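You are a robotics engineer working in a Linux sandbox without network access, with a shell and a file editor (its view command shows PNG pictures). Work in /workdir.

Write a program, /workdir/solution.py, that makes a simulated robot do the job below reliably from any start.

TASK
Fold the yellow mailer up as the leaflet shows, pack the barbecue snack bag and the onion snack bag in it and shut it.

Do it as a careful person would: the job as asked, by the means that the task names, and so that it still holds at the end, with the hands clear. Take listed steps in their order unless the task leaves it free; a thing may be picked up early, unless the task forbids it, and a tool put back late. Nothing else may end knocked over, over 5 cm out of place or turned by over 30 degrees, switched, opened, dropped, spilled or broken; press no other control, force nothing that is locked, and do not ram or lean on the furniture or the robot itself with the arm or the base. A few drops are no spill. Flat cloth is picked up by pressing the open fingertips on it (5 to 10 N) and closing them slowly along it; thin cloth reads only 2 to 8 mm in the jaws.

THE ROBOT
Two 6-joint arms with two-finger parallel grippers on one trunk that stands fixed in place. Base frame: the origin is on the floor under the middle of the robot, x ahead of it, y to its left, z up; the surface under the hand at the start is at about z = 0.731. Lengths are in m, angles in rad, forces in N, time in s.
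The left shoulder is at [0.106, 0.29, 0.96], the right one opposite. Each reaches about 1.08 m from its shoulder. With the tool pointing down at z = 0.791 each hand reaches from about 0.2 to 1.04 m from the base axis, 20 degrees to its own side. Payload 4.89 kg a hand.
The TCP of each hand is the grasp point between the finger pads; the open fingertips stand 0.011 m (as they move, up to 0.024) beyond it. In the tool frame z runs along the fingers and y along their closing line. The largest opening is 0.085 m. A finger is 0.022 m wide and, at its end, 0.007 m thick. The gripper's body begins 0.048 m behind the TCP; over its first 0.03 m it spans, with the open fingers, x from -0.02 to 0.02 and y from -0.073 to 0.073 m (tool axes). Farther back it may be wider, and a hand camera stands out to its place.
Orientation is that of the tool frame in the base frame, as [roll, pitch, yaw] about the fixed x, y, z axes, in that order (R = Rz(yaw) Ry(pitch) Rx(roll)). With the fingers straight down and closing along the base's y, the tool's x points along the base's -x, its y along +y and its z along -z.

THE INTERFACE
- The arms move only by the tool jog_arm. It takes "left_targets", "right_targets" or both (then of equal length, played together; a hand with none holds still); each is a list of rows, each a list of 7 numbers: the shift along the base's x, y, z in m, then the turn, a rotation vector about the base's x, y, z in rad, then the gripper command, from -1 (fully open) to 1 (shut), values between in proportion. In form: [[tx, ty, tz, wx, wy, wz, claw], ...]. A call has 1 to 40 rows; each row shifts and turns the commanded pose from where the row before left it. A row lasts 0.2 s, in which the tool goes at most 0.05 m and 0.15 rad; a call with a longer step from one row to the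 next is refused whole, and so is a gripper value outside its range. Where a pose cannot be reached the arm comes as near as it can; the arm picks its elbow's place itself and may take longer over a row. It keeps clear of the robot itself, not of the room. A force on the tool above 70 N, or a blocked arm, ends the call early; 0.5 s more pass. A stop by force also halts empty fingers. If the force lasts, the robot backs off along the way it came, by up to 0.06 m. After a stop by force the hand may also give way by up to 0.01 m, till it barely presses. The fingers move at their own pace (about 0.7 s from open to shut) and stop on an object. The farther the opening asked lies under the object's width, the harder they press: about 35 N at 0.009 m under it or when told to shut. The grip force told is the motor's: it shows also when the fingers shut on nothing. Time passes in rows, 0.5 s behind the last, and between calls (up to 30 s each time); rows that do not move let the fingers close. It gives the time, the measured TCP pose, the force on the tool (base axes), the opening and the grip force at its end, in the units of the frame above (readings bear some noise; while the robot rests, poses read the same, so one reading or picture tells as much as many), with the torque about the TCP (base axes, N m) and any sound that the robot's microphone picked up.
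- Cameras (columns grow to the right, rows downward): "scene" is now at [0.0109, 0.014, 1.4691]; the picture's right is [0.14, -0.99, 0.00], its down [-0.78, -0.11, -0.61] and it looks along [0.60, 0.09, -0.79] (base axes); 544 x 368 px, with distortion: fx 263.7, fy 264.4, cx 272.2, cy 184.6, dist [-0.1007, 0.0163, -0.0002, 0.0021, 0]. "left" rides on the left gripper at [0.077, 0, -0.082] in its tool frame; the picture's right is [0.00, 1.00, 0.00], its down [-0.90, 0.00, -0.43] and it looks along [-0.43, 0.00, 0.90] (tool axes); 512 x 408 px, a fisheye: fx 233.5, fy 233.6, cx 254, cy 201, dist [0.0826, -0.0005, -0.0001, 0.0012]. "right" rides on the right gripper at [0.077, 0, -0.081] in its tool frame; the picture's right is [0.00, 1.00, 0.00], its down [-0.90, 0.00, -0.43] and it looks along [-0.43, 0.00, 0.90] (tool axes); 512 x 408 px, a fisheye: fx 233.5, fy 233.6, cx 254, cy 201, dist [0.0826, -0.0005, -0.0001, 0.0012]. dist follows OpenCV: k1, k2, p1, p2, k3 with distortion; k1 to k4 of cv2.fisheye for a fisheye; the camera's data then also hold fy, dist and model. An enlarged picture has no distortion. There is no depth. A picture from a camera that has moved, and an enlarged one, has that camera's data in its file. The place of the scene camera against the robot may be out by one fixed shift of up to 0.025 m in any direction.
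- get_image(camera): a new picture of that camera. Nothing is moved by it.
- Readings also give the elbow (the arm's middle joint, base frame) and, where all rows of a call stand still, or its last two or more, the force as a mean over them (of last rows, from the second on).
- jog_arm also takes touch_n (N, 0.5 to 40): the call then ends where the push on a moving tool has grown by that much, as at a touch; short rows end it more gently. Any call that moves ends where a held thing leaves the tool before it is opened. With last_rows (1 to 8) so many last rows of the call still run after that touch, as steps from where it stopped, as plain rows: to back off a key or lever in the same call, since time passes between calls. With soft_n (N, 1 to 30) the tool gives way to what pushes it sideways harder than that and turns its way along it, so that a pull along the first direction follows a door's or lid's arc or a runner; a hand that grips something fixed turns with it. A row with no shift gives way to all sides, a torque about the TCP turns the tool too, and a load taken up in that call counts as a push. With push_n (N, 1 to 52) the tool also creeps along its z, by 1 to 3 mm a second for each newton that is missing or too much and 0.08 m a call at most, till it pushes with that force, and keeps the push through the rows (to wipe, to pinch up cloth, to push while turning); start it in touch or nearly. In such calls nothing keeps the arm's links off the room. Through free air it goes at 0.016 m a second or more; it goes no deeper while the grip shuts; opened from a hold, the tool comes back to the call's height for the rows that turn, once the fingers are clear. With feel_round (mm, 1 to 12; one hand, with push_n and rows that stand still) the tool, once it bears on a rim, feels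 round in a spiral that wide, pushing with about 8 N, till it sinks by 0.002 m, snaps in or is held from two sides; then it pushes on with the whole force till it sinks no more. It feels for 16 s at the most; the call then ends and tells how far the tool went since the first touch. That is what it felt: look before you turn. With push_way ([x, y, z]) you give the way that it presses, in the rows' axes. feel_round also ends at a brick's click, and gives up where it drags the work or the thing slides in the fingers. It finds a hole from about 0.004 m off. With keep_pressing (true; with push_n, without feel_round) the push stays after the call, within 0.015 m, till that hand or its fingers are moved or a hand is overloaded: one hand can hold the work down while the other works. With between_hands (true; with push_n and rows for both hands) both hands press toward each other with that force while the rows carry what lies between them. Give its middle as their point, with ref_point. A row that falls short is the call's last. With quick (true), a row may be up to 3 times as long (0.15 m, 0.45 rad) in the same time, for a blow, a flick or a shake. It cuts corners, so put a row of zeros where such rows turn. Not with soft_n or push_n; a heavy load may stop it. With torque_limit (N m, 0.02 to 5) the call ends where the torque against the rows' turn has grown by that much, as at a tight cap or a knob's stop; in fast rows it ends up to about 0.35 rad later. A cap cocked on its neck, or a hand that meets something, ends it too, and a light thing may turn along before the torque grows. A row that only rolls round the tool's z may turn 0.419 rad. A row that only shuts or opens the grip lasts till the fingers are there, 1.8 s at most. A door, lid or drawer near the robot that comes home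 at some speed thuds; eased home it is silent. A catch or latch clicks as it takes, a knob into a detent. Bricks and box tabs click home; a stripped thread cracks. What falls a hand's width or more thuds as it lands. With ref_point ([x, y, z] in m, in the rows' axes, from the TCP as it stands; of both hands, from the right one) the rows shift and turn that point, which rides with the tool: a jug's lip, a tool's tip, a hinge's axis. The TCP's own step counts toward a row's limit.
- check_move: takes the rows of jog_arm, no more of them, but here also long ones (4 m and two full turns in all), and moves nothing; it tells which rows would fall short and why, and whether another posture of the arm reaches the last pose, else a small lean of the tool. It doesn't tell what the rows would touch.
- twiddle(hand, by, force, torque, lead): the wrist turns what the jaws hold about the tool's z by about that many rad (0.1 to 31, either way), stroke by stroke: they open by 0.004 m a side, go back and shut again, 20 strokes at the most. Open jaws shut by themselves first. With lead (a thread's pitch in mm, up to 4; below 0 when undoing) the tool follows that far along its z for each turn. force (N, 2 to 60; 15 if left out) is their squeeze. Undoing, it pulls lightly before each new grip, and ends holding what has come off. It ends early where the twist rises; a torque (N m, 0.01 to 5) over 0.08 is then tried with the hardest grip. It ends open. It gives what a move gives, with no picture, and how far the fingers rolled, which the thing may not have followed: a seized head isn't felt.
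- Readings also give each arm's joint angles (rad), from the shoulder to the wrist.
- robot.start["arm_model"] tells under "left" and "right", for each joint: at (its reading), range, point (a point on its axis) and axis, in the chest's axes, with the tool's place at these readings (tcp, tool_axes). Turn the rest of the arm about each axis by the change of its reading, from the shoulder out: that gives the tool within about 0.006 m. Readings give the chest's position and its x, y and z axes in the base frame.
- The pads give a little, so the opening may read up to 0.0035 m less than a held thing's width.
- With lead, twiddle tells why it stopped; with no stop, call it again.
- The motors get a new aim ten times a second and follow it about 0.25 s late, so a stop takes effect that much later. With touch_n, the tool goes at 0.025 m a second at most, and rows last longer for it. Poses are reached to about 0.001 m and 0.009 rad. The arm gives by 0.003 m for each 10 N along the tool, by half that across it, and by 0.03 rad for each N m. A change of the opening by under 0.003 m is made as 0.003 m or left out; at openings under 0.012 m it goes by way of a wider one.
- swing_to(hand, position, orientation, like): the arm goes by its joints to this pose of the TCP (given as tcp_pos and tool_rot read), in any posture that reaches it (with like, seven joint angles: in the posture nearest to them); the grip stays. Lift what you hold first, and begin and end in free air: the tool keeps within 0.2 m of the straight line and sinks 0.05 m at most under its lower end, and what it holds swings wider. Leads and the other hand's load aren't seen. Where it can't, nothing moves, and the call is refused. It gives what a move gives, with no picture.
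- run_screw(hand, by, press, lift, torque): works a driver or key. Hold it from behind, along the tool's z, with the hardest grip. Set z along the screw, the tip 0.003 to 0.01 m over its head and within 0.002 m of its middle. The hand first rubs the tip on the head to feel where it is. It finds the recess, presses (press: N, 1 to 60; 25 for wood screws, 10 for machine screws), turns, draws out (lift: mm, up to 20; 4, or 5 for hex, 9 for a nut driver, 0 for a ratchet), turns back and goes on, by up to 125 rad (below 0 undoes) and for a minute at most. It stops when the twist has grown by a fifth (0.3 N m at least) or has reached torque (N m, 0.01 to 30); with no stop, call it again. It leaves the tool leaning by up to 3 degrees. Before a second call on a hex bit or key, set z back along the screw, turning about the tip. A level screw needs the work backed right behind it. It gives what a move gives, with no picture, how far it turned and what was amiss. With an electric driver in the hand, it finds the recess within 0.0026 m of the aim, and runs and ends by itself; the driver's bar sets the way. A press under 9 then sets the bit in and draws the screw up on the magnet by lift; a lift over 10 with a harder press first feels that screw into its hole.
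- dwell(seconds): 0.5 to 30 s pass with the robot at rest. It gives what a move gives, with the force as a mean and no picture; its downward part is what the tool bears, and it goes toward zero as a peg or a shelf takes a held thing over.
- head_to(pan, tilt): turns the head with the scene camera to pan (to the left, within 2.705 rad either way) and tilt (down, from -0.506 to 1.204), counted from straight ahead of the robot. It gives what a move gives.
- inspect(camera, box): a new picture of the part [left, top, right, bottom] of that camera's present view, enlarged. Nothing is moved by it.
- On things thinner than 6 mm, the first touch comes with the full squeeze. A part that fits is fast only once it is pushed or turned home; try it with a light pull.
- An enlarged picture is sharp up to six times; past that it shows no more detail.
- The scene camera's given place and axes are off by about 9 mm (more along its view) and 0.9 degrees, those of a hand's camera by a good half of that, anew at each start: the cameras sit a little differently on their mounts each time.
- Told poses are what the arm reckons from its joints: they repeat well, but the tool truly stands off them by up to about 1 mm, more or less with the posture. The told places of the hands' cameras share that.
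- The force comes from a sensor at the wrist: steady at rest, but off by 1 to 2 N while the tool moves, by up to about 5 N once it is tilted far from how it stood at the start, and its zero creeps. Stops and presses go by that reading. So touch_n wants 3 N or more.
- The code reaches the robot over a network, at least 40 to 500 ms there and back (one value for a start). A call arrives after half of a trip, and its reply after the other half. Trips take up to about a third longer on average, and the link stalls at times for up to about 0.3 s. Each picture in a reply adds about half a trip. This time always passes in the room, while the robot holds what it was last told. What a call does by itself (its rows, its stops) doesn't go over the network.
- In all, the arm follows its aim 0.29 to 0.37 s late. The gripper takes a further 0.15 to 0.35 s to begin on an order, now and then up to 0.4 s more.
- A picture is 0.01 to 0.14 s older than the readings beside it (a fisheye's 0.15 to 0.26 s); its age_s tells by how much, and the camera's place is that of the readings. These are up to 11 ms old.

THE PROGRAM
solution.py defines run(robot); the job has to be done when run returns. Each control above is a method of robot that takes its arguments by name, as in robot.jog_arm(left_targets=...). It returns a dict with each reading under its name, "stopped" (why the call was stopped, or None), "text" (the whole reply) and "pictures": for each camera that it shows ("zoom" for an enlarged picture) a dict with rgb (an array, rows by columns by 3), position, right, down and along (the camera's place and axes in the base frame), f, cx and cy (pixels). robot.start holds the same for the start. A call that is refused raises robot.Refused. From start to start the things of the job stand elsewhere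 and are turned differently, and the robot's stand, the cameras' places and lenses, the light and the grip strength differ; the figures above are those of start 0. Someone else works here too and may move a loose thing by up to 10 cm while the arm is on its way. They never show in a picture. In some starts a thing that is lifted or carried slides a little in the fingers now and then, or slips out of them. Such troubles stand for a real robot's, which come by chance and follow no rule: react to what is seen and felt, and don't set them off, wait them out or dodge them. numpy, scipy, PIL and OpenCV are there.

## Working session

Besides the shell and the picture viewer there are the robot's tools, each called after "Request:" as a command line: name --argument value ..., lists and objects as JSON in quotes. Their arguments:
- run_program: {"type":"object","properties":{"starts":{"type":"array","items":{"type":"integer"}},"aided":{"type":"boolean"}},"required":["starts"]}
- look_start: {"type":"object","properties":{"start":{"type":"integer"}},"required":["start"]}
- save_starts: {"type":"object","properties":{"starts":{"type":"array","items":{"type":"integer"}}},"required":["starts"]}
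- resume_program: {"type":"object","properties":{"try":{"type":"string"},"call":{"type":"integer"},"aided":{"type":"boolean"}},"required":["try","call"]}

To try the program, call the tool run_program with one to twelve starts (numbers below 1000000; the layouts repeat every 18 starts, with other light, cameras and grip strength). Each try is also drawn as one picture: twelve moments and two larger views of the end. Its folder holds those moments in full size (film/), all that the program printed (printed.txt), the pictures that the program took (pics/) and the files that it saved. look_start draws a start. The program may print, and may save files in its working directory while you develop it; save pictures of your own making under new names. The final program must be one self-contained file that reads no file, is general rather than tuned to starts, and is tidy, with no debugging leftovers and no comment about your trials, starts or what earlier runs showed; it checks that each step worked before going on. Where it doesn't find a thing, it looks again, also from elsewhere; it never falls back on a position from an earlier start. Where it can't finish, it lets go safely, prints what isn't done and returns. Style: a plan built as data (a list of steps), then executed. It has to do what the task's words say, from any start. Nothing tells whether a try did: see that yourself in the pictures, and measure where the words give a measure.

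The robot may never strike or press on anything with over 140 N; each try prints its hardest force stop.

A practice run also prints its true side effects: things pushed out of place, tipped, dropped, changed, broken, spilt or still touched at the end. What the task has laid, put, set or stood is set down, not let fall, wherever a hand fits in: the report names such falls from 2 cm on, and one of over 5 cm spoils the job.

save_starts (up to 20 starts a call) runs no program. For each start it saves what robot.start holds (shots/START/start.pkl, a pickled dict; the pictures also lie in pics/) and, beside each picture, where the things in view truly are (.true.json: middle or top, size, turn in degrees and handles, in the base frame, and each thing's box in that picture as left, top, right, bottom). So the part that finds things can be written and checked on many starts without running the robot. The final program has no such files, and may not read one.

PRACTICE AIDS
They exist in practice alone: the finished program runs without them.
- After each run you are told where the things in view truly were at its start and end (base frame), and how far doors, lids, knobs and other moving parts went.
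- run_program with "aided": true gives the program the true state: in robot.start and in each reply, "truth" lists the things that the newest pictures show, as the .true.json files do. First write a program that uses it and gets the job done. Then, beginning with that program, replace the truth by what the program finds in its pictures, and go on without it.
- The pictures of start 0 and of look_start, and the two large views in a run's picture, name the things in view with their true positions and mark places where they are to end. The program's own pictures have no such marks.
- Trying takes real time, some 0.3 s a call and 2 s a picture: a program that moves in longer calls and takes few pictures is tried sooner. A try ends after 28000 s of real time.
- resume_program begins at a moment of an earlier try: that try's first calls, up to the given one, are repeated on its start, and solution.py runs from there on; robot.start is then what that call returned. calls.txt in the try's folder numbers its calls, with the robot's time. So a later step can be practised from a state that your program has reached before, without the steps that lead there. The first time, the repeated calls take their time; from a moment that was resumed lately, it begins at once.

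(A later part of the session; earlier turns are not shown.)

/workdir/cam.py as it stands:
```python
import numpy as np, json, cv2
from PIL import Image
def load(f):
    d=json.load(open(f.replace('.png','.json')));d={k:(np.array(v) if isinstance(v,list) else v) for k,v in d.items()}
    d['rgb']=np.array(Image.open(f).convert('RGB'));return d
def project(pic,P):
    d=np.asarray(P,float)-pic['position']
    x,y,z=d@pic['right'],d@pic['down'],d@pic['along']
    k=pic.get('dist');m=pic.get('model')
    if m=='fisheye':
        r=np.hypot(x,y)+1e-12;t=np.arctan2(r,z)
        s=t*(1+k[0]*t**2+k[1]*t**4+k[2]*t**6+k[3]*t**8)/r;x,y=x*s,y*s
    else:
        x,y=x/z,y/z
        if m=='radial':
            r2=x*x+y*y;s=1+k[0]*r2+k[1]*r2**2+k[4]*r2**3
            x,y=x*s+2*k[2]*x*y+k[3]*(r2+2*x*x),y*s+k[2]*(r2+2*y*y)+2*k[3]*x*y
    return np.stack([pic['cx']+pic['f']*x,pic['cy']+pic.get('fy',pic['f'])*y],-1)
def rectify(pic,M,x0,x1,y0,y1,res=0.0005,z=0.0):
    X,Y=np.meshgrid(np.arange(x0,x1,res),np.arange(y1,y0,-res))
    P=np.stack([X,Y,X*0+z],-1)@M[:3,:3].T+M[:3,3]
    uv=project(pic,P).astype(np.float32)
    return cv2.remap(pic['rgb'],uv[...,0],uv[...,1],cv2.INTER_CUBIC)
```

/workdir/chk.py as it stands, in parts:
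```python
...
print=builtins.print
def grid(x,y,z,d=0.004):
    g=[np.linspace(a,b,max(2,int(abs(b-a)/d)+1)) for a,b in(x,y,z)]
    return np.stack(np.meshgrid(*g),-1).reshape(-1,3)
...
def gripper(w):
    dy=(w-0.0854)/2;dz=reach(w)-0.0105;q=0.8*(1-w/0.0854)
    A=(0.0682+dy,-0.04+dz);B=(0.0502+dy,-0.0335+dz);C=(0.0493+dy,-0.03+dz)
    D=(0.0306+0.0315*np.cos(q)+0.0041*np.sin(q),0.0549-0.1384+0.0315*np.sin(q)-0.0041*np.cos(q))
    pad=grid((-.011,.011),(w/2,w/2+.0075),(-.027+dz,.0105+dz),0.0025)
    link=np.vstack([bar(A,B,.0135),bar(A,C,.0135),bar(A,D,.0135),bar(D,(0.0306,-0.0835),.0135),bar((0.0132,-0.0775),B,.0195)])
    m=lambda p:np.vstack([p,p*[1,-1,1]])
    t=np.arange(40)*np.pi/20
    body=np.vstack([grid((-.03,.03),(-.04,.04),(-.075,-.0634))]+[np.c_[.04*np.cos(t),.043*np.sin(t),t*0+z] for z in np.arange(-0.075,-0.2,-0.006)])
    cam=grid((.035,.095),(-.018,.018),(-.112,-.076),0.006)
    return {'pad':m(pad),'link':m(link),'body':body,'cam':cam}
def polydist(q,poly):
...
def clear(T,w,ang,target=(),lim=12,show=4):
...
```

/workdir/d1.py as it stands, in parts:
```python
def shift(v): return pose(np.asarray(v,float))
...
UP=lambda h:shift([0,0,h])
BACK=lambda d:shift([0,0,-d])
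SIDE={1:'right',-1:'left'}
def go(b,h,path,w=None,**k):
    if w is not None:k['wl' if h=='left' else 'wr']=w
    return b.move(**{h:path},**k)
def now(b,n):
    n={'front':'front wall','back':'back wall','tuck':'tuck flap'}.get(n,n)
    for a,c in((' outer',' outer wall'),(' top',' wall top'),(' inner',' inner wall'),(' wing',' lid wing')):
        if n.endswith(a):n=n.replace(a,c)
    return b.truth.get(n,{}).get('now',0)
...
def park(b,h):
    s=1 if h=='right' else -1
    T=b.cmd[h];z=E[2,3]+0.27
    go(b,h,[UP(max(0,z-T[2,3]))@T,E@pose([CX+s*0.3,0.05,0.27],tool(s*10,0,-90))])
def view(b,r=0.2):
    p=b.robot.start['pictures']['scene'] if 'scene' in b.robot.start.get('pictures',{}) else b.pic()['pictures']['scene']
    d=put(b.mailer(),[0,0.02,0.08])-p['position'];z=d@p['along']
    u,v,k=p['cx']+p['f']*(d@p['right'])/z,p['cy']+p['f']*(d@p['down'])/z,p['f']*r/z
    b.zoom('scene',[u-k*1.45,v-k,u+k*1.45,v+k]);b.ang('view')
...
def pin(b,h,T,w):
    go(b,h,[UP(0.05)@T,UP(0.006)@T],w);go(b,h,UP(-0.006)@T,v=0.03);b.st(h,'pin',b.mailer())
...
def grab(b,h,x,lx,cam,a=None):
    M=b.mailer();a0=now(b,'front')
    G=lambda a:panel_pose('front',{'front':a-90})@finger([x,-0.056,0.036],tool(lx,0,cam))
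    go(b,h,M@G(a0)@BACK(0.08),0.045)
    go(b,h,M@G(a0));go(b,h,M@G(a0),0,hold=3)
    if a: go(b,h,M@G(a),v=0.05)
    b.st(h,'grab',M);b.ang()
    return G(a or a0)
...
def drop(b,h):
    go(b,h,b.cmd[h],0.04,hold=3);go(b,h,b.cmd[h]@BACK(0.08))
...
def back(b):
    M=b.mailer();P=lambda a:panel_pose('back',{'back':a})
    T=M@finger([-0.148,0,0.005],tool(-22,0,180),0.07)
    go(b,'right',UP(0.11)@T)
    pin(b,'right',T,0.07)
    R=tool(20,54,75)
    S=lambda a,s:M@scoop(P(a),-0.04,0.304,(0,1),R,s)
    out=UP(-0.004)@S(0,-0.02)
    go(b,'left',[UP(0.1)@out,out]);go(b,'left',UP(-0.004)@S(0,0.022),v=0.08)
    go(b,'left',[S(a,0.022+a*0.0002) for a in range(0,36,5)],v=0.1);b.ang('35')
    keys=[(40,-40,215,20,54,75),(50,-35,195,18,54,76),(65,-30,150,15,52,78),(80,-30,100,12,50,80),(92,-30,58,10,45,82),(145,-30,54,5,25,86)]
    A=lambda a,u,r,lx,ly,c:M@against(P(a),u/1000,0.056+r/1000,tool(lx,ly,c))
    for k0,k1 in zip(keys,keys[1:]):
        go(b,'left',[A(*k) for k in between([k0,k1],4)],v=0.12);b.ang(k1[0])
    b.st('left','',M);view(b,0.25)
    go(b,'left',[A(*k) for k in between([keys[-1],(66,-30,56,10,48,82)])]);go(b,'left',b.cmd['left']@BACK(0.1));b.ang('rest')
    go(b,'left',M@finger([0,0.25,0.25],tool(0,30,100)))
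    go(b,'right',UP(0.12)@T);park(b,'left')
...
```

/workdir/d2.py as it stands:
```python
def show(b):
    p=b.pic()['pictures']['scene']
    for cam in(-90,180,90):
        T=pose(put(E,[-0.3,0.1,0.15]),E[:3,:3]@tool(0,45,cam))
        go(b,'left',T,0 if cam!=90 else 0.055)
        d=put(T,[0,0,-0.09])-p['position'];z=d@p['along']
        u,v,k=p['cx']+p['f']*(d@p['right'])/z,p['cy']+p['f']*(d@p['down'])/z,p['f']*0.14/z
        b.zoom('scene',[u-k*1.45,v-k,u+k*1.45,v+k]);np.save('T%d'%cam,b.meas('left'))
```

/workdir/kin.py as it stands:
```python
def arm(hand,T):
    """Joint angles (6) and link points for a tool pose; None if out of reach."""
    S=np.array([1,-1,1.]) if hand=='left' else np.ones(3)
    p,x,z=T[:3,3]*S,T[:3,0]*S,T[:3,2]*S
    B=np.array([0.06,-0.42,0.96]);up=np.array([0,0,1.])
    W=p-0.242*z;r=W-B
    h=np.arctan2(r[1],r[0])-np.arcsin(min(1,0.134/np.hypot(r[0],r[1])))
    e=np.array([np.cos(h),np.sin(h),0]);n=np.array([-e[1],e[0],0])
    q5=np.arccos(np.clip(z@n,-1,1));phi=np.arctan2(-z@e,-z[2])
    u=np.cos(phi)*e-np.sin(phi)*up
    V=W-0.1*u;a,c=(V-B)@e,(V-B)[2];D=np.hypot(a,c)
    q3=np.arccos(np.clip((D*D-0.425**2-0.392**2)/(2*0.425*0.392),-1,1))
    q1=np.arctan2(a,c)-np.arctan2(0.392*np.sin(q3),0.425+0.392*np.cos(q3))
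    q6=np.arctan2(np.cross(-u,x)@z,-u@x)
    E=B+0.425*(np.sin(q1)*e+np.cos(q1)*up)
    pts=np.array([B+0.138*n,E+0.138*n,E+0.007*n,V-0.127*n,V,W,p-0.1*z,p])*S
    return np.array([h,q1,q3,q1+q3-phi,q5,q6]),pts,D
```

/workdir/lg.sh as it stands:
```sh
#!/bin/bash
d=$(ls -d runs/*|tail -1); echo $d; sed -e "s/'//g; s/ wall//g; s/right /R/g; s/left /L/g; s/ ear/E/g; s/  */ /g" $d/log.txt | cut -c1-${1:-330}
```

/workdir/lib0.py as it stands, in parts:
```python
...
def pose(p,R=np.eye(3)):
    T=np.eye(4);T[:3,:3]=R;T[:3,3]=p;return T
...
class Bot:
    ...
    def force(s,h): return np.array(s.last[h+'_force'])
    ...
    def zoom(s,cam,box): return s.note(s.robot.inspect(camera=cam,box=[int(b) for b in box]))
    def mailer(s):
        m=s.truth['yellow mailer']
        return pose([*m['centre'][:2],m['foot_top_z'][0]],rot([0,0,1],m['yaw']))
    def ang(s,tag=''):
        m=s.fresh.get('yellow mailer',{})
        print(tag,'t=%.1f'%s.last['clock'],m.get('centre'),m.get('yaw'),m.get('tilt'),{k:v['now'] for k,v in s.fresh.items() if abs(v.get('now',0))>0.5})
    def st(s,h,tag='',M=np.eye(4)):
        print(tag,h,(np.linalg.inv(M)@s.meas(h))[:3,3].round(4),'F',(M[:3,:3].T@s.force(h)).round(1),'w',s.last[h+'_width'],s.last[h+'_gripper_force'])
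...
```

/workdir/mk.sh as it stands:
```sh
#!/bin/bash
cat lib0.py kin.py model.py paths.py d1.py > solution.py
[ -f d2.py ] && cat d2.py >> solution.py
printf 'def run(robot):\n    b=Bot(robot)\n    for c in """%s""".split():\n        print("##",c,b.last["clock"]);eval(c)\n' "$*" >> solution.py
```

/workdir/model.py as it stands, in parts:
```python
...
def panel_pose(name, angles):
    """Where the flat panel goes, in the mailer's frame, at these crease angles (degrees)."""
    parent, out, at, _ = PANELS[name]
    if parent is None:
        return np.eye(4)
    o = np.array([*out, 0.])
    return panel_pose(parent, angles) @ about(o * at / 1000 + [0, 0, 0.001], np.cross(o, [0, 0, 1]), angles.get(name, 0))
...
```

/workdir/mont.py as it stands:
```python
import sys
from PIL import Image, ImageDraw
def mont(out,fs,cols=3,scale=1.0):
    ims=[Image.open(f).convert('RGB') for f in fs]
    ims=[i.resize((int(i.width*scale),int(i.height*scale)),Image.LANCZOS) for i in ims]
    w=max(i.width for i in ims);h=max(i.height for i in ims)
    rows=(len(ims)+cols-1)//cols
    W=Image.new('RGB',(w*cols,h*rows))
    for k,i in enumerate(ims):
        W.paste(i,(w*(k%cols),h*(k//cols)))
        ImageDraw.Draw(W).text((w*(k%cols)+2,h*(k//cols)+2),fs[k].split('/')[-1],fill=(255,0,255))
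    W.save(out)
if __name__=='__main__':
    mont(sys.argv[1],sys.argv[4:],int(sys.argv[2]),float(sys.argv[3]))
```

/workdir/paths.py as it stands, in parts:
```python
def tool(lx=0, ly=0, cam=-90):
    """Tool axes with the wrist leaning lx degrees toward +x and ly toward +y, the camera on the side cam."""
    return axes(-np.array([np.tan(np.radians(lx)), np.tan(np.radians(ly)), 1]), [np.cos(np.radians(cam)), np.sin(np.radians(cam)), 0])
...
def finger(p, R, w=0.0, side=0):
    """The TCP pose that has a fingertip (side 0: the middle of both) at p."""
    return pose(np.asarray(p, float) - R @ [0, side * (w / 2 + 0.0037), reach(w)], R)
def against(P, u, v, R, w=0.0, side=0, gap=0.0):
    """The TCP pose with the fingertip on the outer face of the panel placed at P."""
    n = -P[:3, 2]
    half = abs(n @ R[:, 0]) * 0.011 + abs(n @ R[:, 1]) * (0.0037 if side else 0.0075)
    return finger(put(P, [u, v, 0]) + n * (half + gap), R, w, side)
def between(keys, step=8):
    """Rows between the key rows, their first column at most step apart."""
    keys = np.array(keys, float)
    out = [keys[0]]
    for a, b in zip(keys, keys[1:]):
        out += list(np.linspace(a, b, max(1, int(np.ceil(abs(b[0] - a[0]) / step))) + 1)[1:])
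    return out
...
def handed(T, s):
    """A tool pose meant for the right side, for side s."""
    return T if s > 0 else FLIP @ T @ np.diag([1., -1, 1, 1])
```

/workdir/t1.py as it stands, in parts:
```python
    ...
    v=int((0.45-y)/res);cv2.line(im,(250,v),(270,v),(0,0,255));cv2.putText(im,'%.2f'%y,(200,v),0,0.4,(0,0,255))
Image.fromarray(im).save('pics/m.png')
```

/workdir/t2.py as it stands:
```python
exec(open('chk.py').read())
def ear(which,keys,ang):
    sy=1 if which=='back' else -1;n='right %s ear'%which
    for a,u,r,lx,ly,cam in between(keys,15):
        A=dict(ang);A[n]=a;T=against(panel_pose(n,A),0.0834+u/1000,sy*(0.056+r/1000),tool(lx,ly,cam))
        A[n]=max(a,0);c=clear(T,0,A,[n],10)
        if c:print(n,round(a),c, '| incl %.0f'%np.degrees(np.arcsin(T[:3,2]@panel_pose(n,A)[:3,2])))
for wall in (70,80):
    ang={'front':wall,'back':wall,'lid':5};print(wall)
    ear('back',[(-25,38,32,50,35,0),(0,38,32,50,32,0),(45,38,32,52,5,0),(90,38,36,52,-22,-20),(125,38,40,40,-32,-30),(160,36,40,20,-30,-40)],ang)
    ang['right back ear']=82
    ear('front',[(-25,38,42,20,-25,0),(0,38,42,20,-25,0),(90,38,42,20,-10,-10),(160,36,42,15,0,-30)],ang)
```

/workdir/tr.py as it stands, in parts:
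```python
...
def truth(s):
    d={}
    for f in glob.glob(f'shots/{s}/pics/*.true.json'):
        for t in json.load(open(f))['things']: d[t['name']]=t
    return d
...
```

```bash
cd /workdir && cat > t3.py <<'E'
exec(open('chk.py').read())
from cam import *
import glob
d=sorted(glob.glob('runs/*'))[-1];ims=[]
for f,c in zip(sorted(glob.glob(d+'/pics/*zoom.png')),(-90,180,90)):
    p=load(f);T=np.load(d+'/T%d.npy'%c)
    R=np.array([[0,0,1],[1,0,0],[0,-1,0.]]) if c!=180 else np.array([[1,0,0],[0,0,1],[0,-1,0.]])
    im=rectify(p,T@pose([0,0,0],R),-0.15,0.15,-0.07,0.27,0.0005)
    im=np.uint8(255*(im/255)**0.5)
    for z in np.arange(-0.06,0.27,0.02):
        v=int((0.27-z)/0.0005);cv2.line(im,(0,v),(600,v),(255,0,0),1);cv2.putText(im,'%d'%round(z*1000),(0,v),0,0.4,(0,0,255))
    for x in np.arange(-0.14,0.15,0.02):
        u=int((x+.15)/0.0005);cv2.line(im,(u,0),(u,680),(255,0,0),1)
    ims.append(im)
Image.fromarray(np.hstack(ims)).save('pics/m.png')
E
python3 t3.py
```

```text
(no output)
```

View /workdir/pics/m.png

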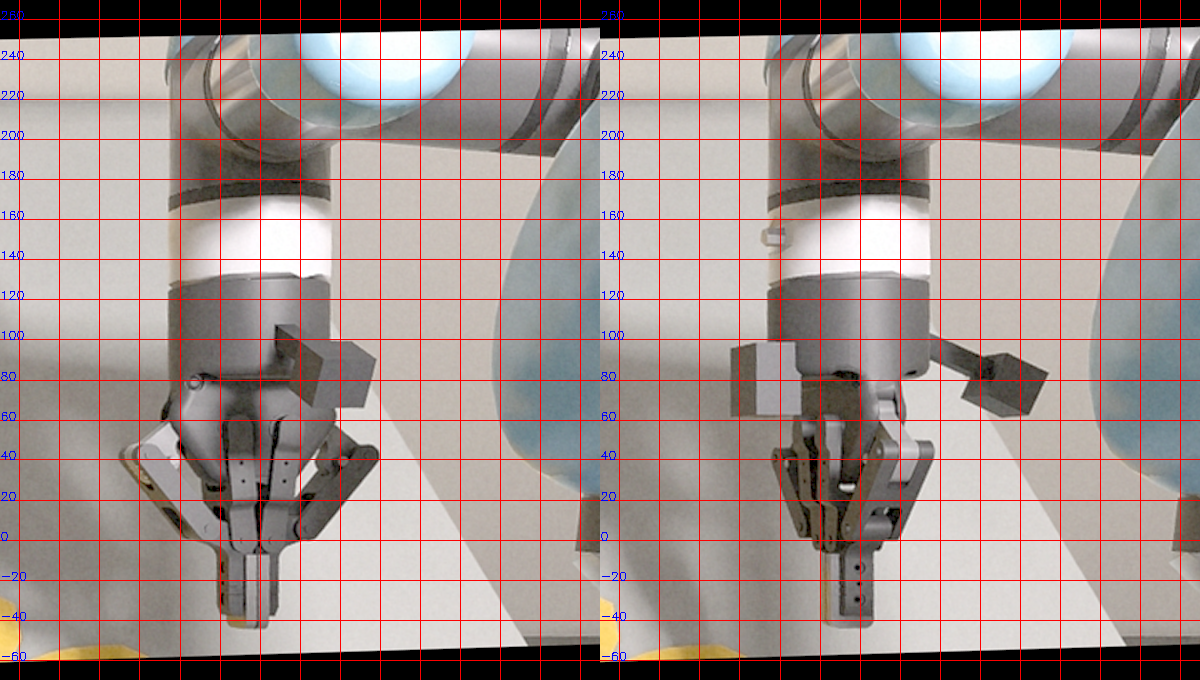

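```bash
cd /workdir && python3 - <<'E'
s=open('chk.py').read()
s=s.replace("return {'pad'","block=grid((-.058,-.03),(-.02,.02),(-.118,-.078),0.005)\n    return {'block':block,'pad'")
s=s.replace("(.035,.095)","(.035,.1)")
open('chk.py','w').write(s)
E
python3 t2.py; cat > t4.py <<'E'
exec(open('chk.py').read())
for x,lx in((-0.148,-22),(-0.148,-32),(-0.14,-35),(-0.135,-38)):
    T=finger([x,0,0.005],tool(lx,0,180),0.05)
    print(x,lx,[clear(T,0.05,{'back':a},['left outer','left top','left inner'],25).replace('pad/table','') for a in(100,115,130,140,150)])
E
python3 t4.py
```

```text
70
right front ear 160 pad/front 9 | incl 24
80
right front ear 160 pad/front 9 | incl 14
-0.148 -22 [' 1, block/left wing 9, link/left back ear 13, body/left wing 19', 'block/left wing -1,  1, body/left wing 6, link/left back ear 9', ' 1, pad/left back ear 9, body/left wing 11, link/left back ear 13', ' 1, pad/left back ear 6, body/left wing 14, link/left wing 15', ' 1, pad/left back ear 4, link/left wing 11, pad/left wing 23']
-0.148 -32 [' -1, block/left wing 18, link/left back ear 20, pad/left back ear 22', ' -1, block/left wing 10, pad/left back ear 16, link/left back ear 16', ' -1, pad/left back ear 10, link/left back ear 19, block/left wing 20', ' -1, pad/left back ear 7, link/left back ear 24, link/left wing 25', ' -1, pad/left back ear 4, link/left wing 18']
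-0.14 -35 [' -1, link/left back ear 15, block/left wing 16, pad/left back ear 19', ' -1, block/left wing 8, link/left back ear 10, pad/left back ear 12', ' -1, pad/left back ear 5, link/left back ear 15, block/left wing 19', ' -1, pad/left back ear 1, link/left back ear 19, link/left wing 21', ' -1, pad/left back ear -0, link/left wing 14, pad/left wing 24']
-0.135 -38 [' -2, link/left back ear 13, block/left wing 17, pad/left back ear 18', ' -2, link/left back ear 8, block/left wing 9, pad/left back ear 10', ' -2, pad/left back ear 2, link/left back ear 12, block/left wing 19', ' -2, pad/left back ear -0, link/left back ear 17, cam/table 20', ' -2, pad/left back ear -1, link/left wing 12, cam/table 20']
```

```bash
cd /workdir && python3 - <<'E'
s=open('d1.py').read()
s=s.replace("""    T=M@finger([-0.148,0,0.005],tool(-22,0,180),0.07)
    go(b,'right',UP(0.11)@T)
    pin(b,'right',T,0.07)""","""    T=M@finger([-0.146,-0.015,0.007],tool(-36,0,180),0.05)
    go(b,'right',UP(0.11)@T)
    pin(b,'right',T,0.05)""")
s=s.replace("go(b,'left',[UP(0.1)@out,out]);","go(b,'left',[UP(0.1)@out,out],0);")
s=s.replace("v=0.12);b.ang(k1[0])\n    b.st('left','',M);view(b,0.25)","v=0.12)\n    b.st('left','',M);view(b,0.25)")
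open('d1.py','w').write(s)
E
rm d2.py; ./mk.sh 'back(b) turn2(b) view(b) ears(b,1) view(b) ears(b,-1) view(b)'
```

```text
(no output)
```

Request:
resume_program --try "016_start13" --call 20 --aided true

```text
start 13: the program ran to its end; ended at 166 s after 54 calls; force stops 0; side effects: none; picture: runs/018_start13/film.png
truly, at the start (base frame, m): yellow mailer middle [0.649, 0.031, 0.727], turned -105.0 degrees; barbecue snack bag middle [0.675, -0.269, 0.793], turned 85.0 degrees; yellow mailer inside top [0.653, 0.03, 0.728], turned -105.0 degrees; onion snack bag middle [0.609, -0.263, 0.793], turned 85.0 degrees; bag spout middle [0.771, -0.448, 0.759], turned -96.0 degrees; yellow mailer left front ear middle [0.589, 0.158, 0.727], turned to -0.0 degrees (shut 90.0, open 0.0); yellow mailer front wall middle [0.561, 0.054, 0.727], turned to 0.0 degrees (shut 90.0, open 0.0); wooden bag holder middle [0.642, -0.266, 0.75], turned 85.0 degrees; spacer sleeve middle [0.818, -0.523, 0.794], turned -96.0 degrees; yellow mailer left outer wall middle [0.68, 0.149, 0.727], turned to -0.0 degrees (shut 90.0, open 0.0); yellow mailer left wall top middle [0.689, 0.186, 0.727], turned to 0.0 degrees (shut 90.0, open 0.0); yellow mailer left inner wall middle [0.699, 0.222, 0.727], turned to 0.0 degrees (shut 90.0, open 0.0); yellow mailer right front ear middle [0.535, -0.051, 0.727], turned to -0.0 degrees (shut 90.0, open 0.0); yellow mailer left back ear middle [0.764, 0.113, 0.727], turned to 0.0 degrees (shut 90.0, open 0.0); yellow mailer right inner wall middle [0.599, -0.161, 0.727], turned to 0.0 degrees (shut 90.0, open 0.0); yellow mailer back wall middle [0.738, 0.008, 0.727], turned to -0.0 degrees (shut 90.0, open 0.0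)
truly, at the end (base frame, m): yellow mailer middle [0.623, 0.106, 0.728], turned -98.0 degrees; barbecue snack bag middle [0.675, -0.269, 0.793], turned 85.0 degrees; yellow mailer inside top [0.626, 0.106, 0.729], turned -98.0 degrees; onion snack bag middle [0.609, -0.263, 0.793], turned 85.0 degrees; yellow mailer right inner wall middle [0.595, -0.09, 0.729], turned to 0.9 degrees (shut 90.0, open 0.0); yellow mailer left front ear middle [0.572, 0.223, 0.76], turned to 1.3 degrees (shut 90.0, open 0.0); yellow mailer right wall top middle [0.6, -0.053, 0.728], turned to 1.0 degrees (shut 90.0, open 0.0); yellow mailer right front ear middle [0.543, 0.008, 0.76], turned to 1.3 degrees (shut 90.0, open 0.0); yellow mailer right back ear middle [0.67, 0.009, 0.769], turned to 74.8 degrees (shut 90.0, open 0.0); yellow mailer right outer wall middle [0.606, -0.015, 0.727], turned to -0.0 degrees (shut 90.0, open 0.0); yellow mailer right lid wing middle [0.746, -0.017, 0.824], turned to 0.1 degrees (shut 90.0, open 0.0); yellow mailer left wall top middle [0.645, 0.265, 0.728], turned to 0.5 degrees (shut 90.0, open 0.0); yellow mailer left outer wall middle [0.639, 0.227, 0.727], turned to -0.0 degrees (shut 90.0, open 0.0); yellow mailer left inner wall middle [0.65, 0.302, 0.728], turned to 0.1 degrees (shut 90.0, open 0.0); yellow mailer left back ear middle [0.695, 0.186, 0.769], turned to 76.3 degrees (shut 90.0, open 0.0); yellow mailer front wall middle [0.557, 0.115, 0.761], turned to 72.7 degrees (shut 90.0, open 0.0)
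truly, parts that move: yellow mailer left front ear turns from 90 (shut) to 0 (open) degrees: -0 at the start, -1 to 1.5 on the way, 1.3 at the end; yellow mailer front wall turns from 90 (shut) to 0 (open) degrees: 0 at the start, 0 to 112.7 on the way, 72.7 at the end; yellow mailer left outer wall turns from 90 (shut) to 0 (open) degrees: -0 at the start, -0 to 0.1 on the way, -0 at the end; yellow mailer left wall top turns from 90 (shut) to 0 (open) degrees: 0 at the start, 0 to 0.5 on the way, 0.5 at the end; yellow mailer left inner wall turns from 90 (shut) to 0 (open) degrees: 0 at the start, 0 to 0.1 on the way, 0.1 at the end; yellow mailer right front ear turns from 90 (shut) to 0 (open) degrees: -0 at the start, -0.9 to 1.4 on the way, 1.3 at the end; yellow mailer left back ear turns from 90 (shut) to 0 (open) degrees: 0 at the start, -5.8 to 145.6 on the way, 76.3 at the end; yellow mailer right inner wall turns from 90 (shut) to 0 (open) degrees: 0 at the start, 0 to 0.9 on the way, 0.9 at the end
```

```bash
cd /workdir && ./lg.sh; d=$(ls -d runs/*|tail -1); python3 mont.py pics/m.png 2 1.0 $d/pics/*zoom.png
```

```text
runs/018_start13
## back(b) 51.5
pin R[-0.1576 -0.0151 0.025 ] F [-2.7 -0.1 14.9] w 0.0515 2.9
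35 t=65.1 [0.664, 0.105, 0.728] 29.0 0 {tuck flap: 4.7, LfrontE: -0.9, lid: 12.7, front: 72.7, back: 25.4}
 L[-0.0278 0.0249 0.0581] F [1.3 3.5 1.3] w 0.0 17.4
view t=75.5 [0.664, 0.105, 0.728] 29.0 0 {back: 143.0, LbackE: -5.8, LfrontE: -0.9, lid: 0.9, front: 72.7, RbackE: -4.3, tuck flap: 1.0}
rest t=80.0 [0.664, 0.105, 0.728] 29.0 0 {LfrontE: -0.9, lid: 0.7, tuck flap: 1.0, LbackE: -1.1, back: 65.3, front: 72.7, RbackE: -1.1}
 > [stopped in row 3 (Rhand): the held thing Lthe tool; the commanded pose is now the measured one]
## turn2(b) 86.7
grab R[ 0.03 -0.0737 0.0577] F [ 0.2 -0.1 1. ] w 0.002 15.2
 t=92.2 [0.664, 0.104, 0.727] 29.0 0 {front: 72.6, RfrontE: -0.9, LfrontE: -0.9, back: 65.1, RbackE: -1.1, lid: 0.7, tuck flap: 1.0, LbackE: -1.1}
carried t=98.2 [0.618, 0.108, 0.728] -96.0 0 {front: 72.7, RfrontE: -0.9, LfrontE: -0.9, back: 63.9, RbackE: -1.1, lid: 0.7, LbackE: -1.1}
[[1.0e+00 7.0e-04]
 [0.0e+00 1.1e-03]]
## view(b) 104.9
view t=104.9 [0.618, 0.108, 0.727] -96.0 0 {RfrontE: -0.9, front: 72.7, RbackE: -1.1, lid: 0.7, back: 63.9, tuck flap: 1.0, LfrontE: -0.9}
##Es(b,1) 104.9
pin L[-0.1431 0.0009 0.0248] F [ 1.8 -1.2 17.6] w 0.0521 3.4
 R[0.0609 0.0427 0.0662] F [ 0.8 -0.5 -1.1] w 0.0 17.2
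back t=120.7 [0.618, 0.108, 0.727] -96.0 0 {RbackE: 142.5, LfrontE: -0.9, back: 50.9, LbackE: -0.9, RfrontE: -0.9}
rest t=124.0 [0.618, 0.108, 0.727] -96.0 0 {LfrontE: -0.9, LbackE: -0.9, front: 72.6, back: 49.5, RbackE: 74.9}
 R[ 0.061 -0.0481 0.0714] F [ 0.1 -0.4 -0.1] w 0.0 16.7
front t=131.6 [0.618, 0.108, 0.727] -96.0 0 {LfrontE: -1.0, RfrontE: 1.4, front: 112.7, LbackE: -0.9, RbackE: 74.8, Rtop: 1.0, back: 49.5}
rest t=134.7 [0.618, 0.108, 0.727] -96.0 0 {LfrontE: -1.0, LbackE: -0.9, RfrontE: 1.1, front: 72.7, back: 49.5, Rtop: 1.0, Rinner: 0.9}
 > [stopped in row 3 (Lhand): the held thing Lthe tool; the commanded pose is now the measured one]
## view(b) 137.1
view t=137.1 [0.617, 0.11, 0.728] -96.0 0 {RfrontE: 1.1, LfrontE: -1.0, LbackE: -0.9, Rtop: 1.0, Rinner: 0.9, RbackE: 74.8, front: 72.7}
##Es(b,-1) 137.1
pin R[0.1437 0.0005 0.0254] F [ 1.8 -2. 16. ] w 0.0515 2.8
 L[-0.0592 0.0563 0.0635] F [ 0.2 -1. -0.6] w 0.0 16.5
back t=149.1 [0.623, 0.107, 0.727] -98.0 0 {Rtop: 1.1, LbackE: 145.6, Rinner: 0.9, RfrontE: 1.3, back: 49.1, RbackE: 74.8, LfrontE: -1.0}
rest t=152.3 [0.623, 0.107, 0.727] -98.0 0 {Rtop: 1.1, Rinner: 0.9, RfrontE: 1.3, RbackE: 74.8, front: 69.9, back: 48.8, LbackE: 76.4}
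 L[-0.0594 -0.0496 0.0714] F [-0.3 -0.7 -0.6] w 0.0 16.3
front t=159.8 [0.623, 0.107, 0.727] -98.0 0 {Rtop: 1.0, RfrontE: 1.3, Rinner: 0.9, LfrontE: 1.5, front: 103.8, RbackE: 74.8, LbackE: 76.3, back: 48.8}
rest t=163.0 [0.623, 0.107, 0.727] -98.0 0 {Rtop: 1.0, Rinner: 0.9, RfrontE: 1.3, RbackE: 74.8, LfrontE: 1.3, front: 72.7, back: 48.8}
 > [stopped in row 3 (Rhand): the held thing Lthe tool; the commanded pose is now the measured one]
## view(b) 165.6
view t=165.6 [0.623, 0.106, 0.728] -98.0 0 {Rinner: 0.9, LfrontE: 1.3, Rtop: 1.0, RfrontE: 1.3, RbackE: 74.8, LbackE: 76.3, front: 72.7}
```

View /workdir/pics/m.png

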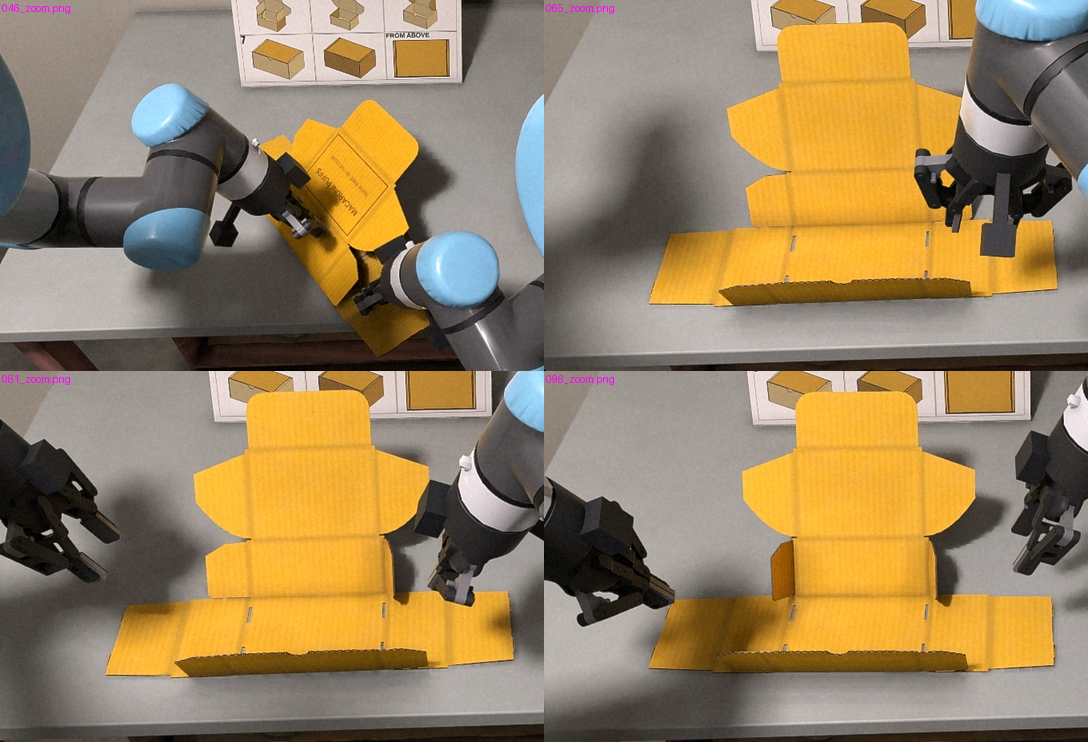

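```bash
cd /workdir && grep -E " (104.9|124.0|165.6) s" runs/018_start13/calls.txt | cut -c1-40; cat > d2.py <<'E'
def brief(b,tag,*ns): print(tag,[now(b,n) for n in ns],b.truth['yellow mailer']['tilt'])
def diag(b):
    M=b.mailer();h='right';b.w['left']=0.05;view(b)
    b.cmd['left']=UP(-0.0)@b.cmd['left']
    n='right front ear'
    for wall,r0,ly in((72,42,-25),(72,18,-35)):
        A=lambda a,u,r,lx,ly,c:M@against(panel_pose(n,{'front':wall,n:a}),0.0834+u/1000,-(0.056+r/1000),tool(lx,ly,c))
        ks=between([(-30,38,r0,20,ly,0),(0,38,r0,20,ly,0),(60,38,r0,30,ly+10,0)],10)
        go(b,h,[A(*ks[0])@BACK(0.14),A(*ks[0])],0)
        for k in ks[3:]:
            go(b,h,A(*k),hold=3);brief(b,k[0],'front',n,'right outer','right top');print('    ',(M[:3,:3].T@b.force(h)).round(1))
        go(b,h,[A(*k) for k in ks[::-1]]+[A(*ks[0])@BACK(0.14)]);brief(b,'rest','front',n)
    A=lambda a:M@against(panel_pose('back',{'back':a}),0.065,0.11,tool(45,62,60))
    go(b,h,[M@finger([0.17,0.1,0.15],tool(45,30,30)),M@shift([0.1,0.02,0])@np.linalg.inv(M)@A(40),A(40)])
    for a in(70,80,90):
        go(b,h,[A(x) for x in np.linspace(40,a,5)],hold=2);brief(b,a,'back','right back ear')
        go(b,h,[A(x) for x in np.linspace(a,40,5)],v=0.04,hold=2);brief(b,'rest','back','right back ear')
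E
./mk.sh 'diag(b)'
```

```text
46 104.9 s jog_arm
54 124.0 s jog_arm
72 165.6 s jog_arm
```

Request:
resume_program --try "018_start13" --call 54 --aided true

```text
start 13: the program crashed; ended at 162 s after 21 calls; force stops 0; side effects: order left side is still touched; picture: runs/019_start13/film.png
truly, at the start (base frame, m): yellow mailer middle [0.649, 0.031, 0.727], turned -105.0 degrees; barbecue snack bag middle [0.675, -0.269, 0.793], turned 85.0 degrees; yellow mailer inside top [0.653, 0.03, 0.728], turned -105.0 degrees; onion snack bag middle [0.609, -0.263, 0.793], turned 85.0 degrees; bag spout middle [0.771, -0.448, 0.759], turned -96.0 degrees; yellow mailer left front ear middle [0.589, 0.158, 0.727], turned to -0.0 degrees (shut 90.0, open 0.0); yellow mailer front wall middle [0.561, 0.054, 0.727], turned to 0.0 degrees (shut 90.0, open 0.0); wooden bag holder middle [0.642, -0.266, 0.75], turned 85.0 degrees; spacer sleeve middle [0.818, -0.523, 0.794], turned -96.0 degrees; yellow mailer left outer wall middle [0.68, 0.149, 0.727], turned to -0.0 degrees (shut 90.0, open 0.0); yellow mailer left wall top middle [0.689, 0.186, 0.727], turned to 0.0 degrees (shut 90.0, open 0.0); yellow mailer left inner wall middle [0.699, 0.222, 0.727], turned to 0.0 degrees (shut 90.0, open 0.0); yellow mailer right front ear middle [0.535, -0.051, 0.727], turned to -0.0 degrees (shut 90.0, open 0.0); yellow mailer left back ear middle [0.764, 0.113, 0.727], turned to 0.0 degrees (shut 90.0, open 0.0); yellow mailer right inner wall middle [0.599, -0.161, 0.727], turned to 0.0 degrees (shut 90.0, open 0.0); yellow mailer back wall middle [0.738, 0.008, 0.727], turned to -0.0 degrees (shut 90.0, open 0.0)
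truly, at the end (base frame, m): yellow mailer middle [0.618, 0.108, 0.727], turned -96.0 degrees; barbecue snack bag middle [0.675, -0.269, 0.793], turned 85.0 degrees; yellow mailer inside top [0.622, 0.108, 0.728], turned -96.0 degrees; onion snack bag middle [0.609, -0.263, 0.793], turned 85.0 degrees; yellow mailer left wall top middle [0.634, 0.268, 0.727], turned to 0.5 degrees (shut 90.0, open 0.0); yellow mailer left outer wall middle [0.63, 0.23, 0.727], turned to -0.0 degrees (shut 90.0, open 0.0); yellow mailer left inner wall middle [0.638, 0.306, 0.728], turned to 0.0 degrees (shut 90.0, open 0.0); yellow mailer left front ear middle [0.562, 0.223, 0.76], turned to -0.9 degrees (shut 90.0, open 0.0); yellow mailer left back ear middle [0.707, 0.208, 0.753], turned to -0.9 degrees (shut 90.0, open 0.0); yellow mailer right lid wing middle [0.745, -0.01, 0.824], turned to 0.1 degrees (shut 90.0, open 0.0); yellow mailer right back ear middle [0.668, 0.013, 0.769], turned to 74.8 degrees (shut 90.0, open 0.0); yellow mailer right wall top middle [0.602, -0.051, 0.728], turned to 0.2 degrees (shut 90.0, open 0.0); yellow mailer right inner wall middle [0.598, -0.089, 0.728], turned to 0.1 degrees (shut 90.0, open 0.0); yellow mailer right outer wall middle [0.606, -0.013, 0.728], turned to -0.0 degrees (shut 90.0, open 0.0); yellow mailer front wall middle [0.552, 0.115, 0.762], turned to 72.8 degrees (shut 90.0, open 0.0); yellow mailer left lid wing middle [0.766, 0.199, 0.824], turned to 0.1 degrees (shut 90.0, open 0.0)
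truly, parts that move: yellow mailer left front ear turns from 90 (shut) to 0 (open) degrees: -0 at the start, -0.9 to -0 on the way, -0.9 at the end; yellow mailer front wall turns from 90 (shut) to 0 (open) degrees: 0 at the start, 0 to 103.6 on the way, 72.8 at the end; yellow mailer left outer wall turns from 90 (shut) to 0 (open) degrees: -0 at the start, -0 to 1.9 on the way, -0 at the end; yellow mailer left wall top turns from 90 (shut) to 0 (open) degrees: 0 at the start, 0 to 0.5 on the way, 0.5 at the end; yellow mailer left inner wall turns from 90 (shut) to 0 (open) degrees: 0 at the start, 0 to 0 on the way, 0 at the end; yellow mailer right front ear turns from 90 (shut) to 0 (open) degrees: -0 at the start, -0.9 to 47.6 on the way, 22 at the end; yellow mailer left back ear turns from 90 (shut) to 0 (open) degrees: 0 at the start, -5.8 to 0.1 on the way, -0.9 at the end; yellow mailer right inner wall turns from 90 (shut) to 0 (open) degrees: 0 at the start, 0 to 0.1 on the way, 0.1 at the end
Traceback (most recent call last):
  File "solution.py", line 311, in run
    print("##",c,b.last["clock"]);eval(c)
                                  ~~~~^^^
  File "<string>", line 1, in <module>
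  File "solution.py", line 304, in diag
    go(b,h,[M@finger([0.17,0.1,0.15],tool(45,30,30)),M@shift([0.1,0.02,0])@np.linalg.inv(M)@A(40),A(40)])
    ~~^^^^^^^^^^^^^^^^^^^^^^^^^^^^^^^^^^^^^^^^^^^^^^^^^^^^^^^^^^^^^^^^^^^^^^^^^^^^^^^^^^^^^^^^^^^^^^^^^^^
  File "solution.py", line 169, in go
    return b.move(**{h:path},**k)
           ~~~~~~^^^^^^^^^^^^^^^^
  File "solution.py", line 54, in move
    if 'out of reach' in r['text']: raise RuntimeError('reach')
                                    ^^^^^^^^^^^^^^^^^^^^^^^^^^^
RuntimeError: reach
```

```bash
cd /workdir && ./lg.sh
```

```text
runs/019_start13
## diag(b) 124.0
view t=124.0 [0.618, 0.108, 0.727] -96.0 0 {LfrontE: -0.9, LbackE: -0.9, front: 72.6, back: 49.5, RbackE: 74.9}
0.0 [73.1, 2.7, -0.0, 0.0] 0
 [-0.1 -0.8 -1.1]
10.0 [78.8, 4.3, -0.0, 0.0] 0
 [ 0.3 -0.7 -1. ]
20.0 [83.4, 6.0, -0.0, 0.0] 0
 [ 0.3 -0.6 -1.2]
30.0 [88.0, 7.4, -0.0, 0.0] 0
 [-0. -0.8 -1. ]
40.0 [92.8, 9.5, -0.0, 0.0] 0
 [ 0.2 -1.3 -0.9]
50.0 [98.4, 12.3, -0.2, 0.0] 1
 [ 0.7 -0.4 -0.4]
60.0 [103.6, 15.1, -2.2, 0.0] 1
 [ 0.9 -0.7 -0.8]
rest [72.7, 2.6] 0
0.0 [72.7, 2.6, -0.0, 0.2] 0
 [ 0.4 -0.8 -1.4]
10.0 [75.8, 8.6, -0.0, 0.2] 0
 [-0.2 -0.8 -1.9]
20.0 [80.5, 12.4, -0.0, 0.2] 0
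 [ 0. -1.3 -1.8]
30.0 [86.1, 16.9, -0.0, 0.2] 1
 [ 0.4 -1.7 -1.6]
40.0 [88.8, 24.3, -0.0, 0.2] 1
 [ 0.7 -1.7 -1.4]
50.0 [89.0, 34.7, -0.0, 0.2] 2
 [ 0.5 -1.4 -1.6]
60.0 [88.1, 47.6, -0.0, 0.2] 2
 [ 1.2 -1.3 -1.5]
rest [72.8, 22.0] 0
 > [Rhand out of reach, approached as far as the arm can: row 13 (row 13: joint 3 at its end (1 is at the shoulder); short by 0.009 m and 0.035 rad)]
```

```bash
cd /workdir && cat > d2.py <<'E'
def brief(b,tag,*ns): print(tag,[now(b,n) for n in ns],b.truth['yellow mailer']['tilt'])
def frontear(b,s):
    h,o=SIDE[s],SIDE[-s];park(b,h)
    G=grab(b,o,-s*0.035,-s*25,180 if s>0 else 0,86)
    M=b.mailer();W=lambda T:M@handed(T,s);n='right front ear'
    A=lambda a,u,r,lx,ly,c:W(against(panel_pose(n,{'front':86,n:a}),0.0834+u/1000,-(0.056+r/1000),tool(lx,ly,c)))
    ks=between([(-30,38,42,20,-20,0),(0,38,42,20,-20,0),(90,38,42,25,0,-10),(156,36,42,25,12,-20)],12);path=[A(*k) for k in ks]
    go(b,h,[path[0]@BACK(0.14),path[0]],0)
    go(b,h,path,v=0.1,hold=2);b.ang('ear')
    ret=[A(*k) for k in ks[::-1] if k[0]>65]
    go(b,h,ret+[ret[-1]@BACK(0.12)]);b.ang('rest')
    if s>0:
        A=lambda a,u=0.06:W(against(panel_pose('back',{'back':a}),u,0.275,tool(50,25,0)))
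        go(b,h,[W(finger([0.22,0.1,0.18],tool(45,10,0))),A(42,0.2),A(42)])
        for a in(70,88,95):
            go(b,h,[A(x) for x in np.linspace(42,a,7)],hold=2);brief(b,a,'back','lid','right back ear')
            go(b,h,[A(x) for x in np.linspace(a,42,7)],v=0.05,hold=2);brief(b,'rest','back','lid','right back ear')
        go(b,h,[A(42,0.2),W(finger([0.22,0.1,0.18],tool(45,10,0)))])
    drop(b,o);park(b,o)
E
./mk.sh 'view(b) frontear(b,-1) frontear(b,1) sidewall(b,1) pinch(b,1)'
```

```text
(no output)
```

Request:
resume_program --try "018_start13" --call 72 --aided true

```text
start 13: the program ran to its end; ended at 297 s after 58 calls; force stops 0; side effects: none; picture: runs/020_start13/film.png
truly, at the start (base frame, m): yellow mailer middle [0.649, 0.031, 0.727], turned -105.0 degrees; barbecue snack bag middle [0.675, -0.269, 0.793], turned 85.0 degrees; yellow mailer inside top [0.653, 0.03, 0.728], turned -105.0 degrees; onion snack bag middle [0.609, -0.263, 0.793], turned 85.0 degrees; bag spout middle [0.771, -0.448, 0.759], turned -96.0 degrees; yellow mailer left front ear middle [0.589, 0.158, 0.727], turned to -0.0 degrees (shut 90.0, open 0.0); yellow mailer front wall middle [0.561, 0.054, 0.727], turned to 0.0 degrees (shut 90.0, open 0.0); wooden bag holder middle [0.642, -0.266, 0.75], turned 85.0 degrees; spacer sleeve middle [0.818, -0.523, 0.794], turned -96.0 degrees; yellow mailer left outer wall middle [0.68, 0.149, 0.727], turned to -0.0 degrees (shut 90.0, open 0.0); yellow mailer left wall top middle [0.689, 0.186, 0.727], turned to 0.0 degrees (shut 90.0, open 0.0); yellow mailer left inner wall middle [0.699, 0.222, 0.727], turned to 0.0 degrees (shut 90.0, open 0.0); yellow mailer right front ear middle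 [0.535, -0.051, 0.727], turned to -0.0 degrees (shut 90.0, open 0.0); yellow mailer left back ear middle [0.764, 0.113, 0.727], turned to 0.0 degrees (shut 90.0, open 0.0); yellow mailer right inner wall middle [0.599, -0.161, 0.727], turned to 0.0 degrees (shut 90.0, open 0.0); yellow mailer back wall middle [0.738, 0.008, 0.727], turned to -0.0 degrees (shut 90.0, open 0.0)
truly, at the end (base frame, m): yellow mailer middle [0.618, 0.109, 0.727], turned -131.0 degrees; barbecue snack bag middle [0.675, -0.269, 0.793], turned 85.0 degrees; yellow mailer inside top [0.621, 0.106, 0.728], turned -131.0 degrees; onion snack bag middle [0.609, -0.263, 0.793], turned 85.0 degrees; yellow mailer right inner wall middle [0.55, 0.032, 0.805], turned to 70.5 degrees (shut 90.0, open 0.0); yellow mailer right wall top middle [0.53, 0.01, 0.785], turned to 29.3 degrees (shut 90.0, open 0.0); yellow mailer left front ear middle [0.644, 0.202, 0.767], turned to 82.0 degrees (shut 90.0, open 0.0); yellow mailer right front ear middle [0.528, 0.072, 0.767], turned to 80.9 degrees (shut 90.0, open 0.0); yellow mailer right back ear middle [0.596, 0.008, 0.769], turned to 74.9 degrees (shut 90.0, open 0.0); yellow mailer right outer wall middle [0.545, 0.027, 0.755], turned to 50.0 degrees (shut 90.0, open 0.0); yellow mailer right lid wing middle [0.635, -0.046, 0.84], turned to 0.1 degrees (shut 90.0, open 0.0); yellow mailer front wall middle [0.568, 0.153, 0.762], turned to 73.4 degrees (shut 90.0, open 0.0); yellow mailer left back ear middle [0.715, 0.142, 0.769], turned to 76.2 degrees (shut 90.0, open 0.0); yellow mailer lid middle [0.704, 0.033, 0.84], turned to 0.6 degrees (shut 90.0, open 0.0); yellow mailer left outer wall middle [0.698, 0.201, 0.728], turned to 0.1 degrees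 (shut 90.0, open 0.0); yellow mailer back wall middle [0.672, 0.061, 0.759], turned to 61.7 degrees (shut 90.0, open 0.0)
truly, parts that move: yellow mailer left front ear turns from 90 (shut) to 0 (open) degrees: -0 at the start, -1 to 156.3 on the way, 82 at the end; yellow mailer front wall turns from 90 (shut) to 0 (open) degrees: 0 at the start, 0 to 112.7 on the way, 73.4 at the end; yellow mailer left outer wall turns from 90 (shut) to 0 (open) degrees: -0 at the start, -0 to 0.2 on the way, 0.1 at the end; yellow mailer left wall top turns from 90 (shut) to 0 (open) degrees: 0 at the start, 0 to 0.5 on the way, 0.5 at the end; yellow mailer left inner wall turns from 90 (shut) to 0 (open) degrees: 0 at the start, 0 to 0.1 on the way, 0.1 at the end; yellow mailer right front ear turns from 90 (shut) to 0 (open) degrees: -0 at the start, -0.9 to 154.5 on the way, 80.9 at the end; yellow mailer left back ear turns from 90 (shut) to 0 (open) degrees: 0 at the start, -0.9 to 145.6 on the way, 76.2 at the end; yellow mailer right inner wall turns from 90 (shut) to 0 (open) degrees: 0 at the start, 0 to 122.8 on the way, 70.5 at the end
```

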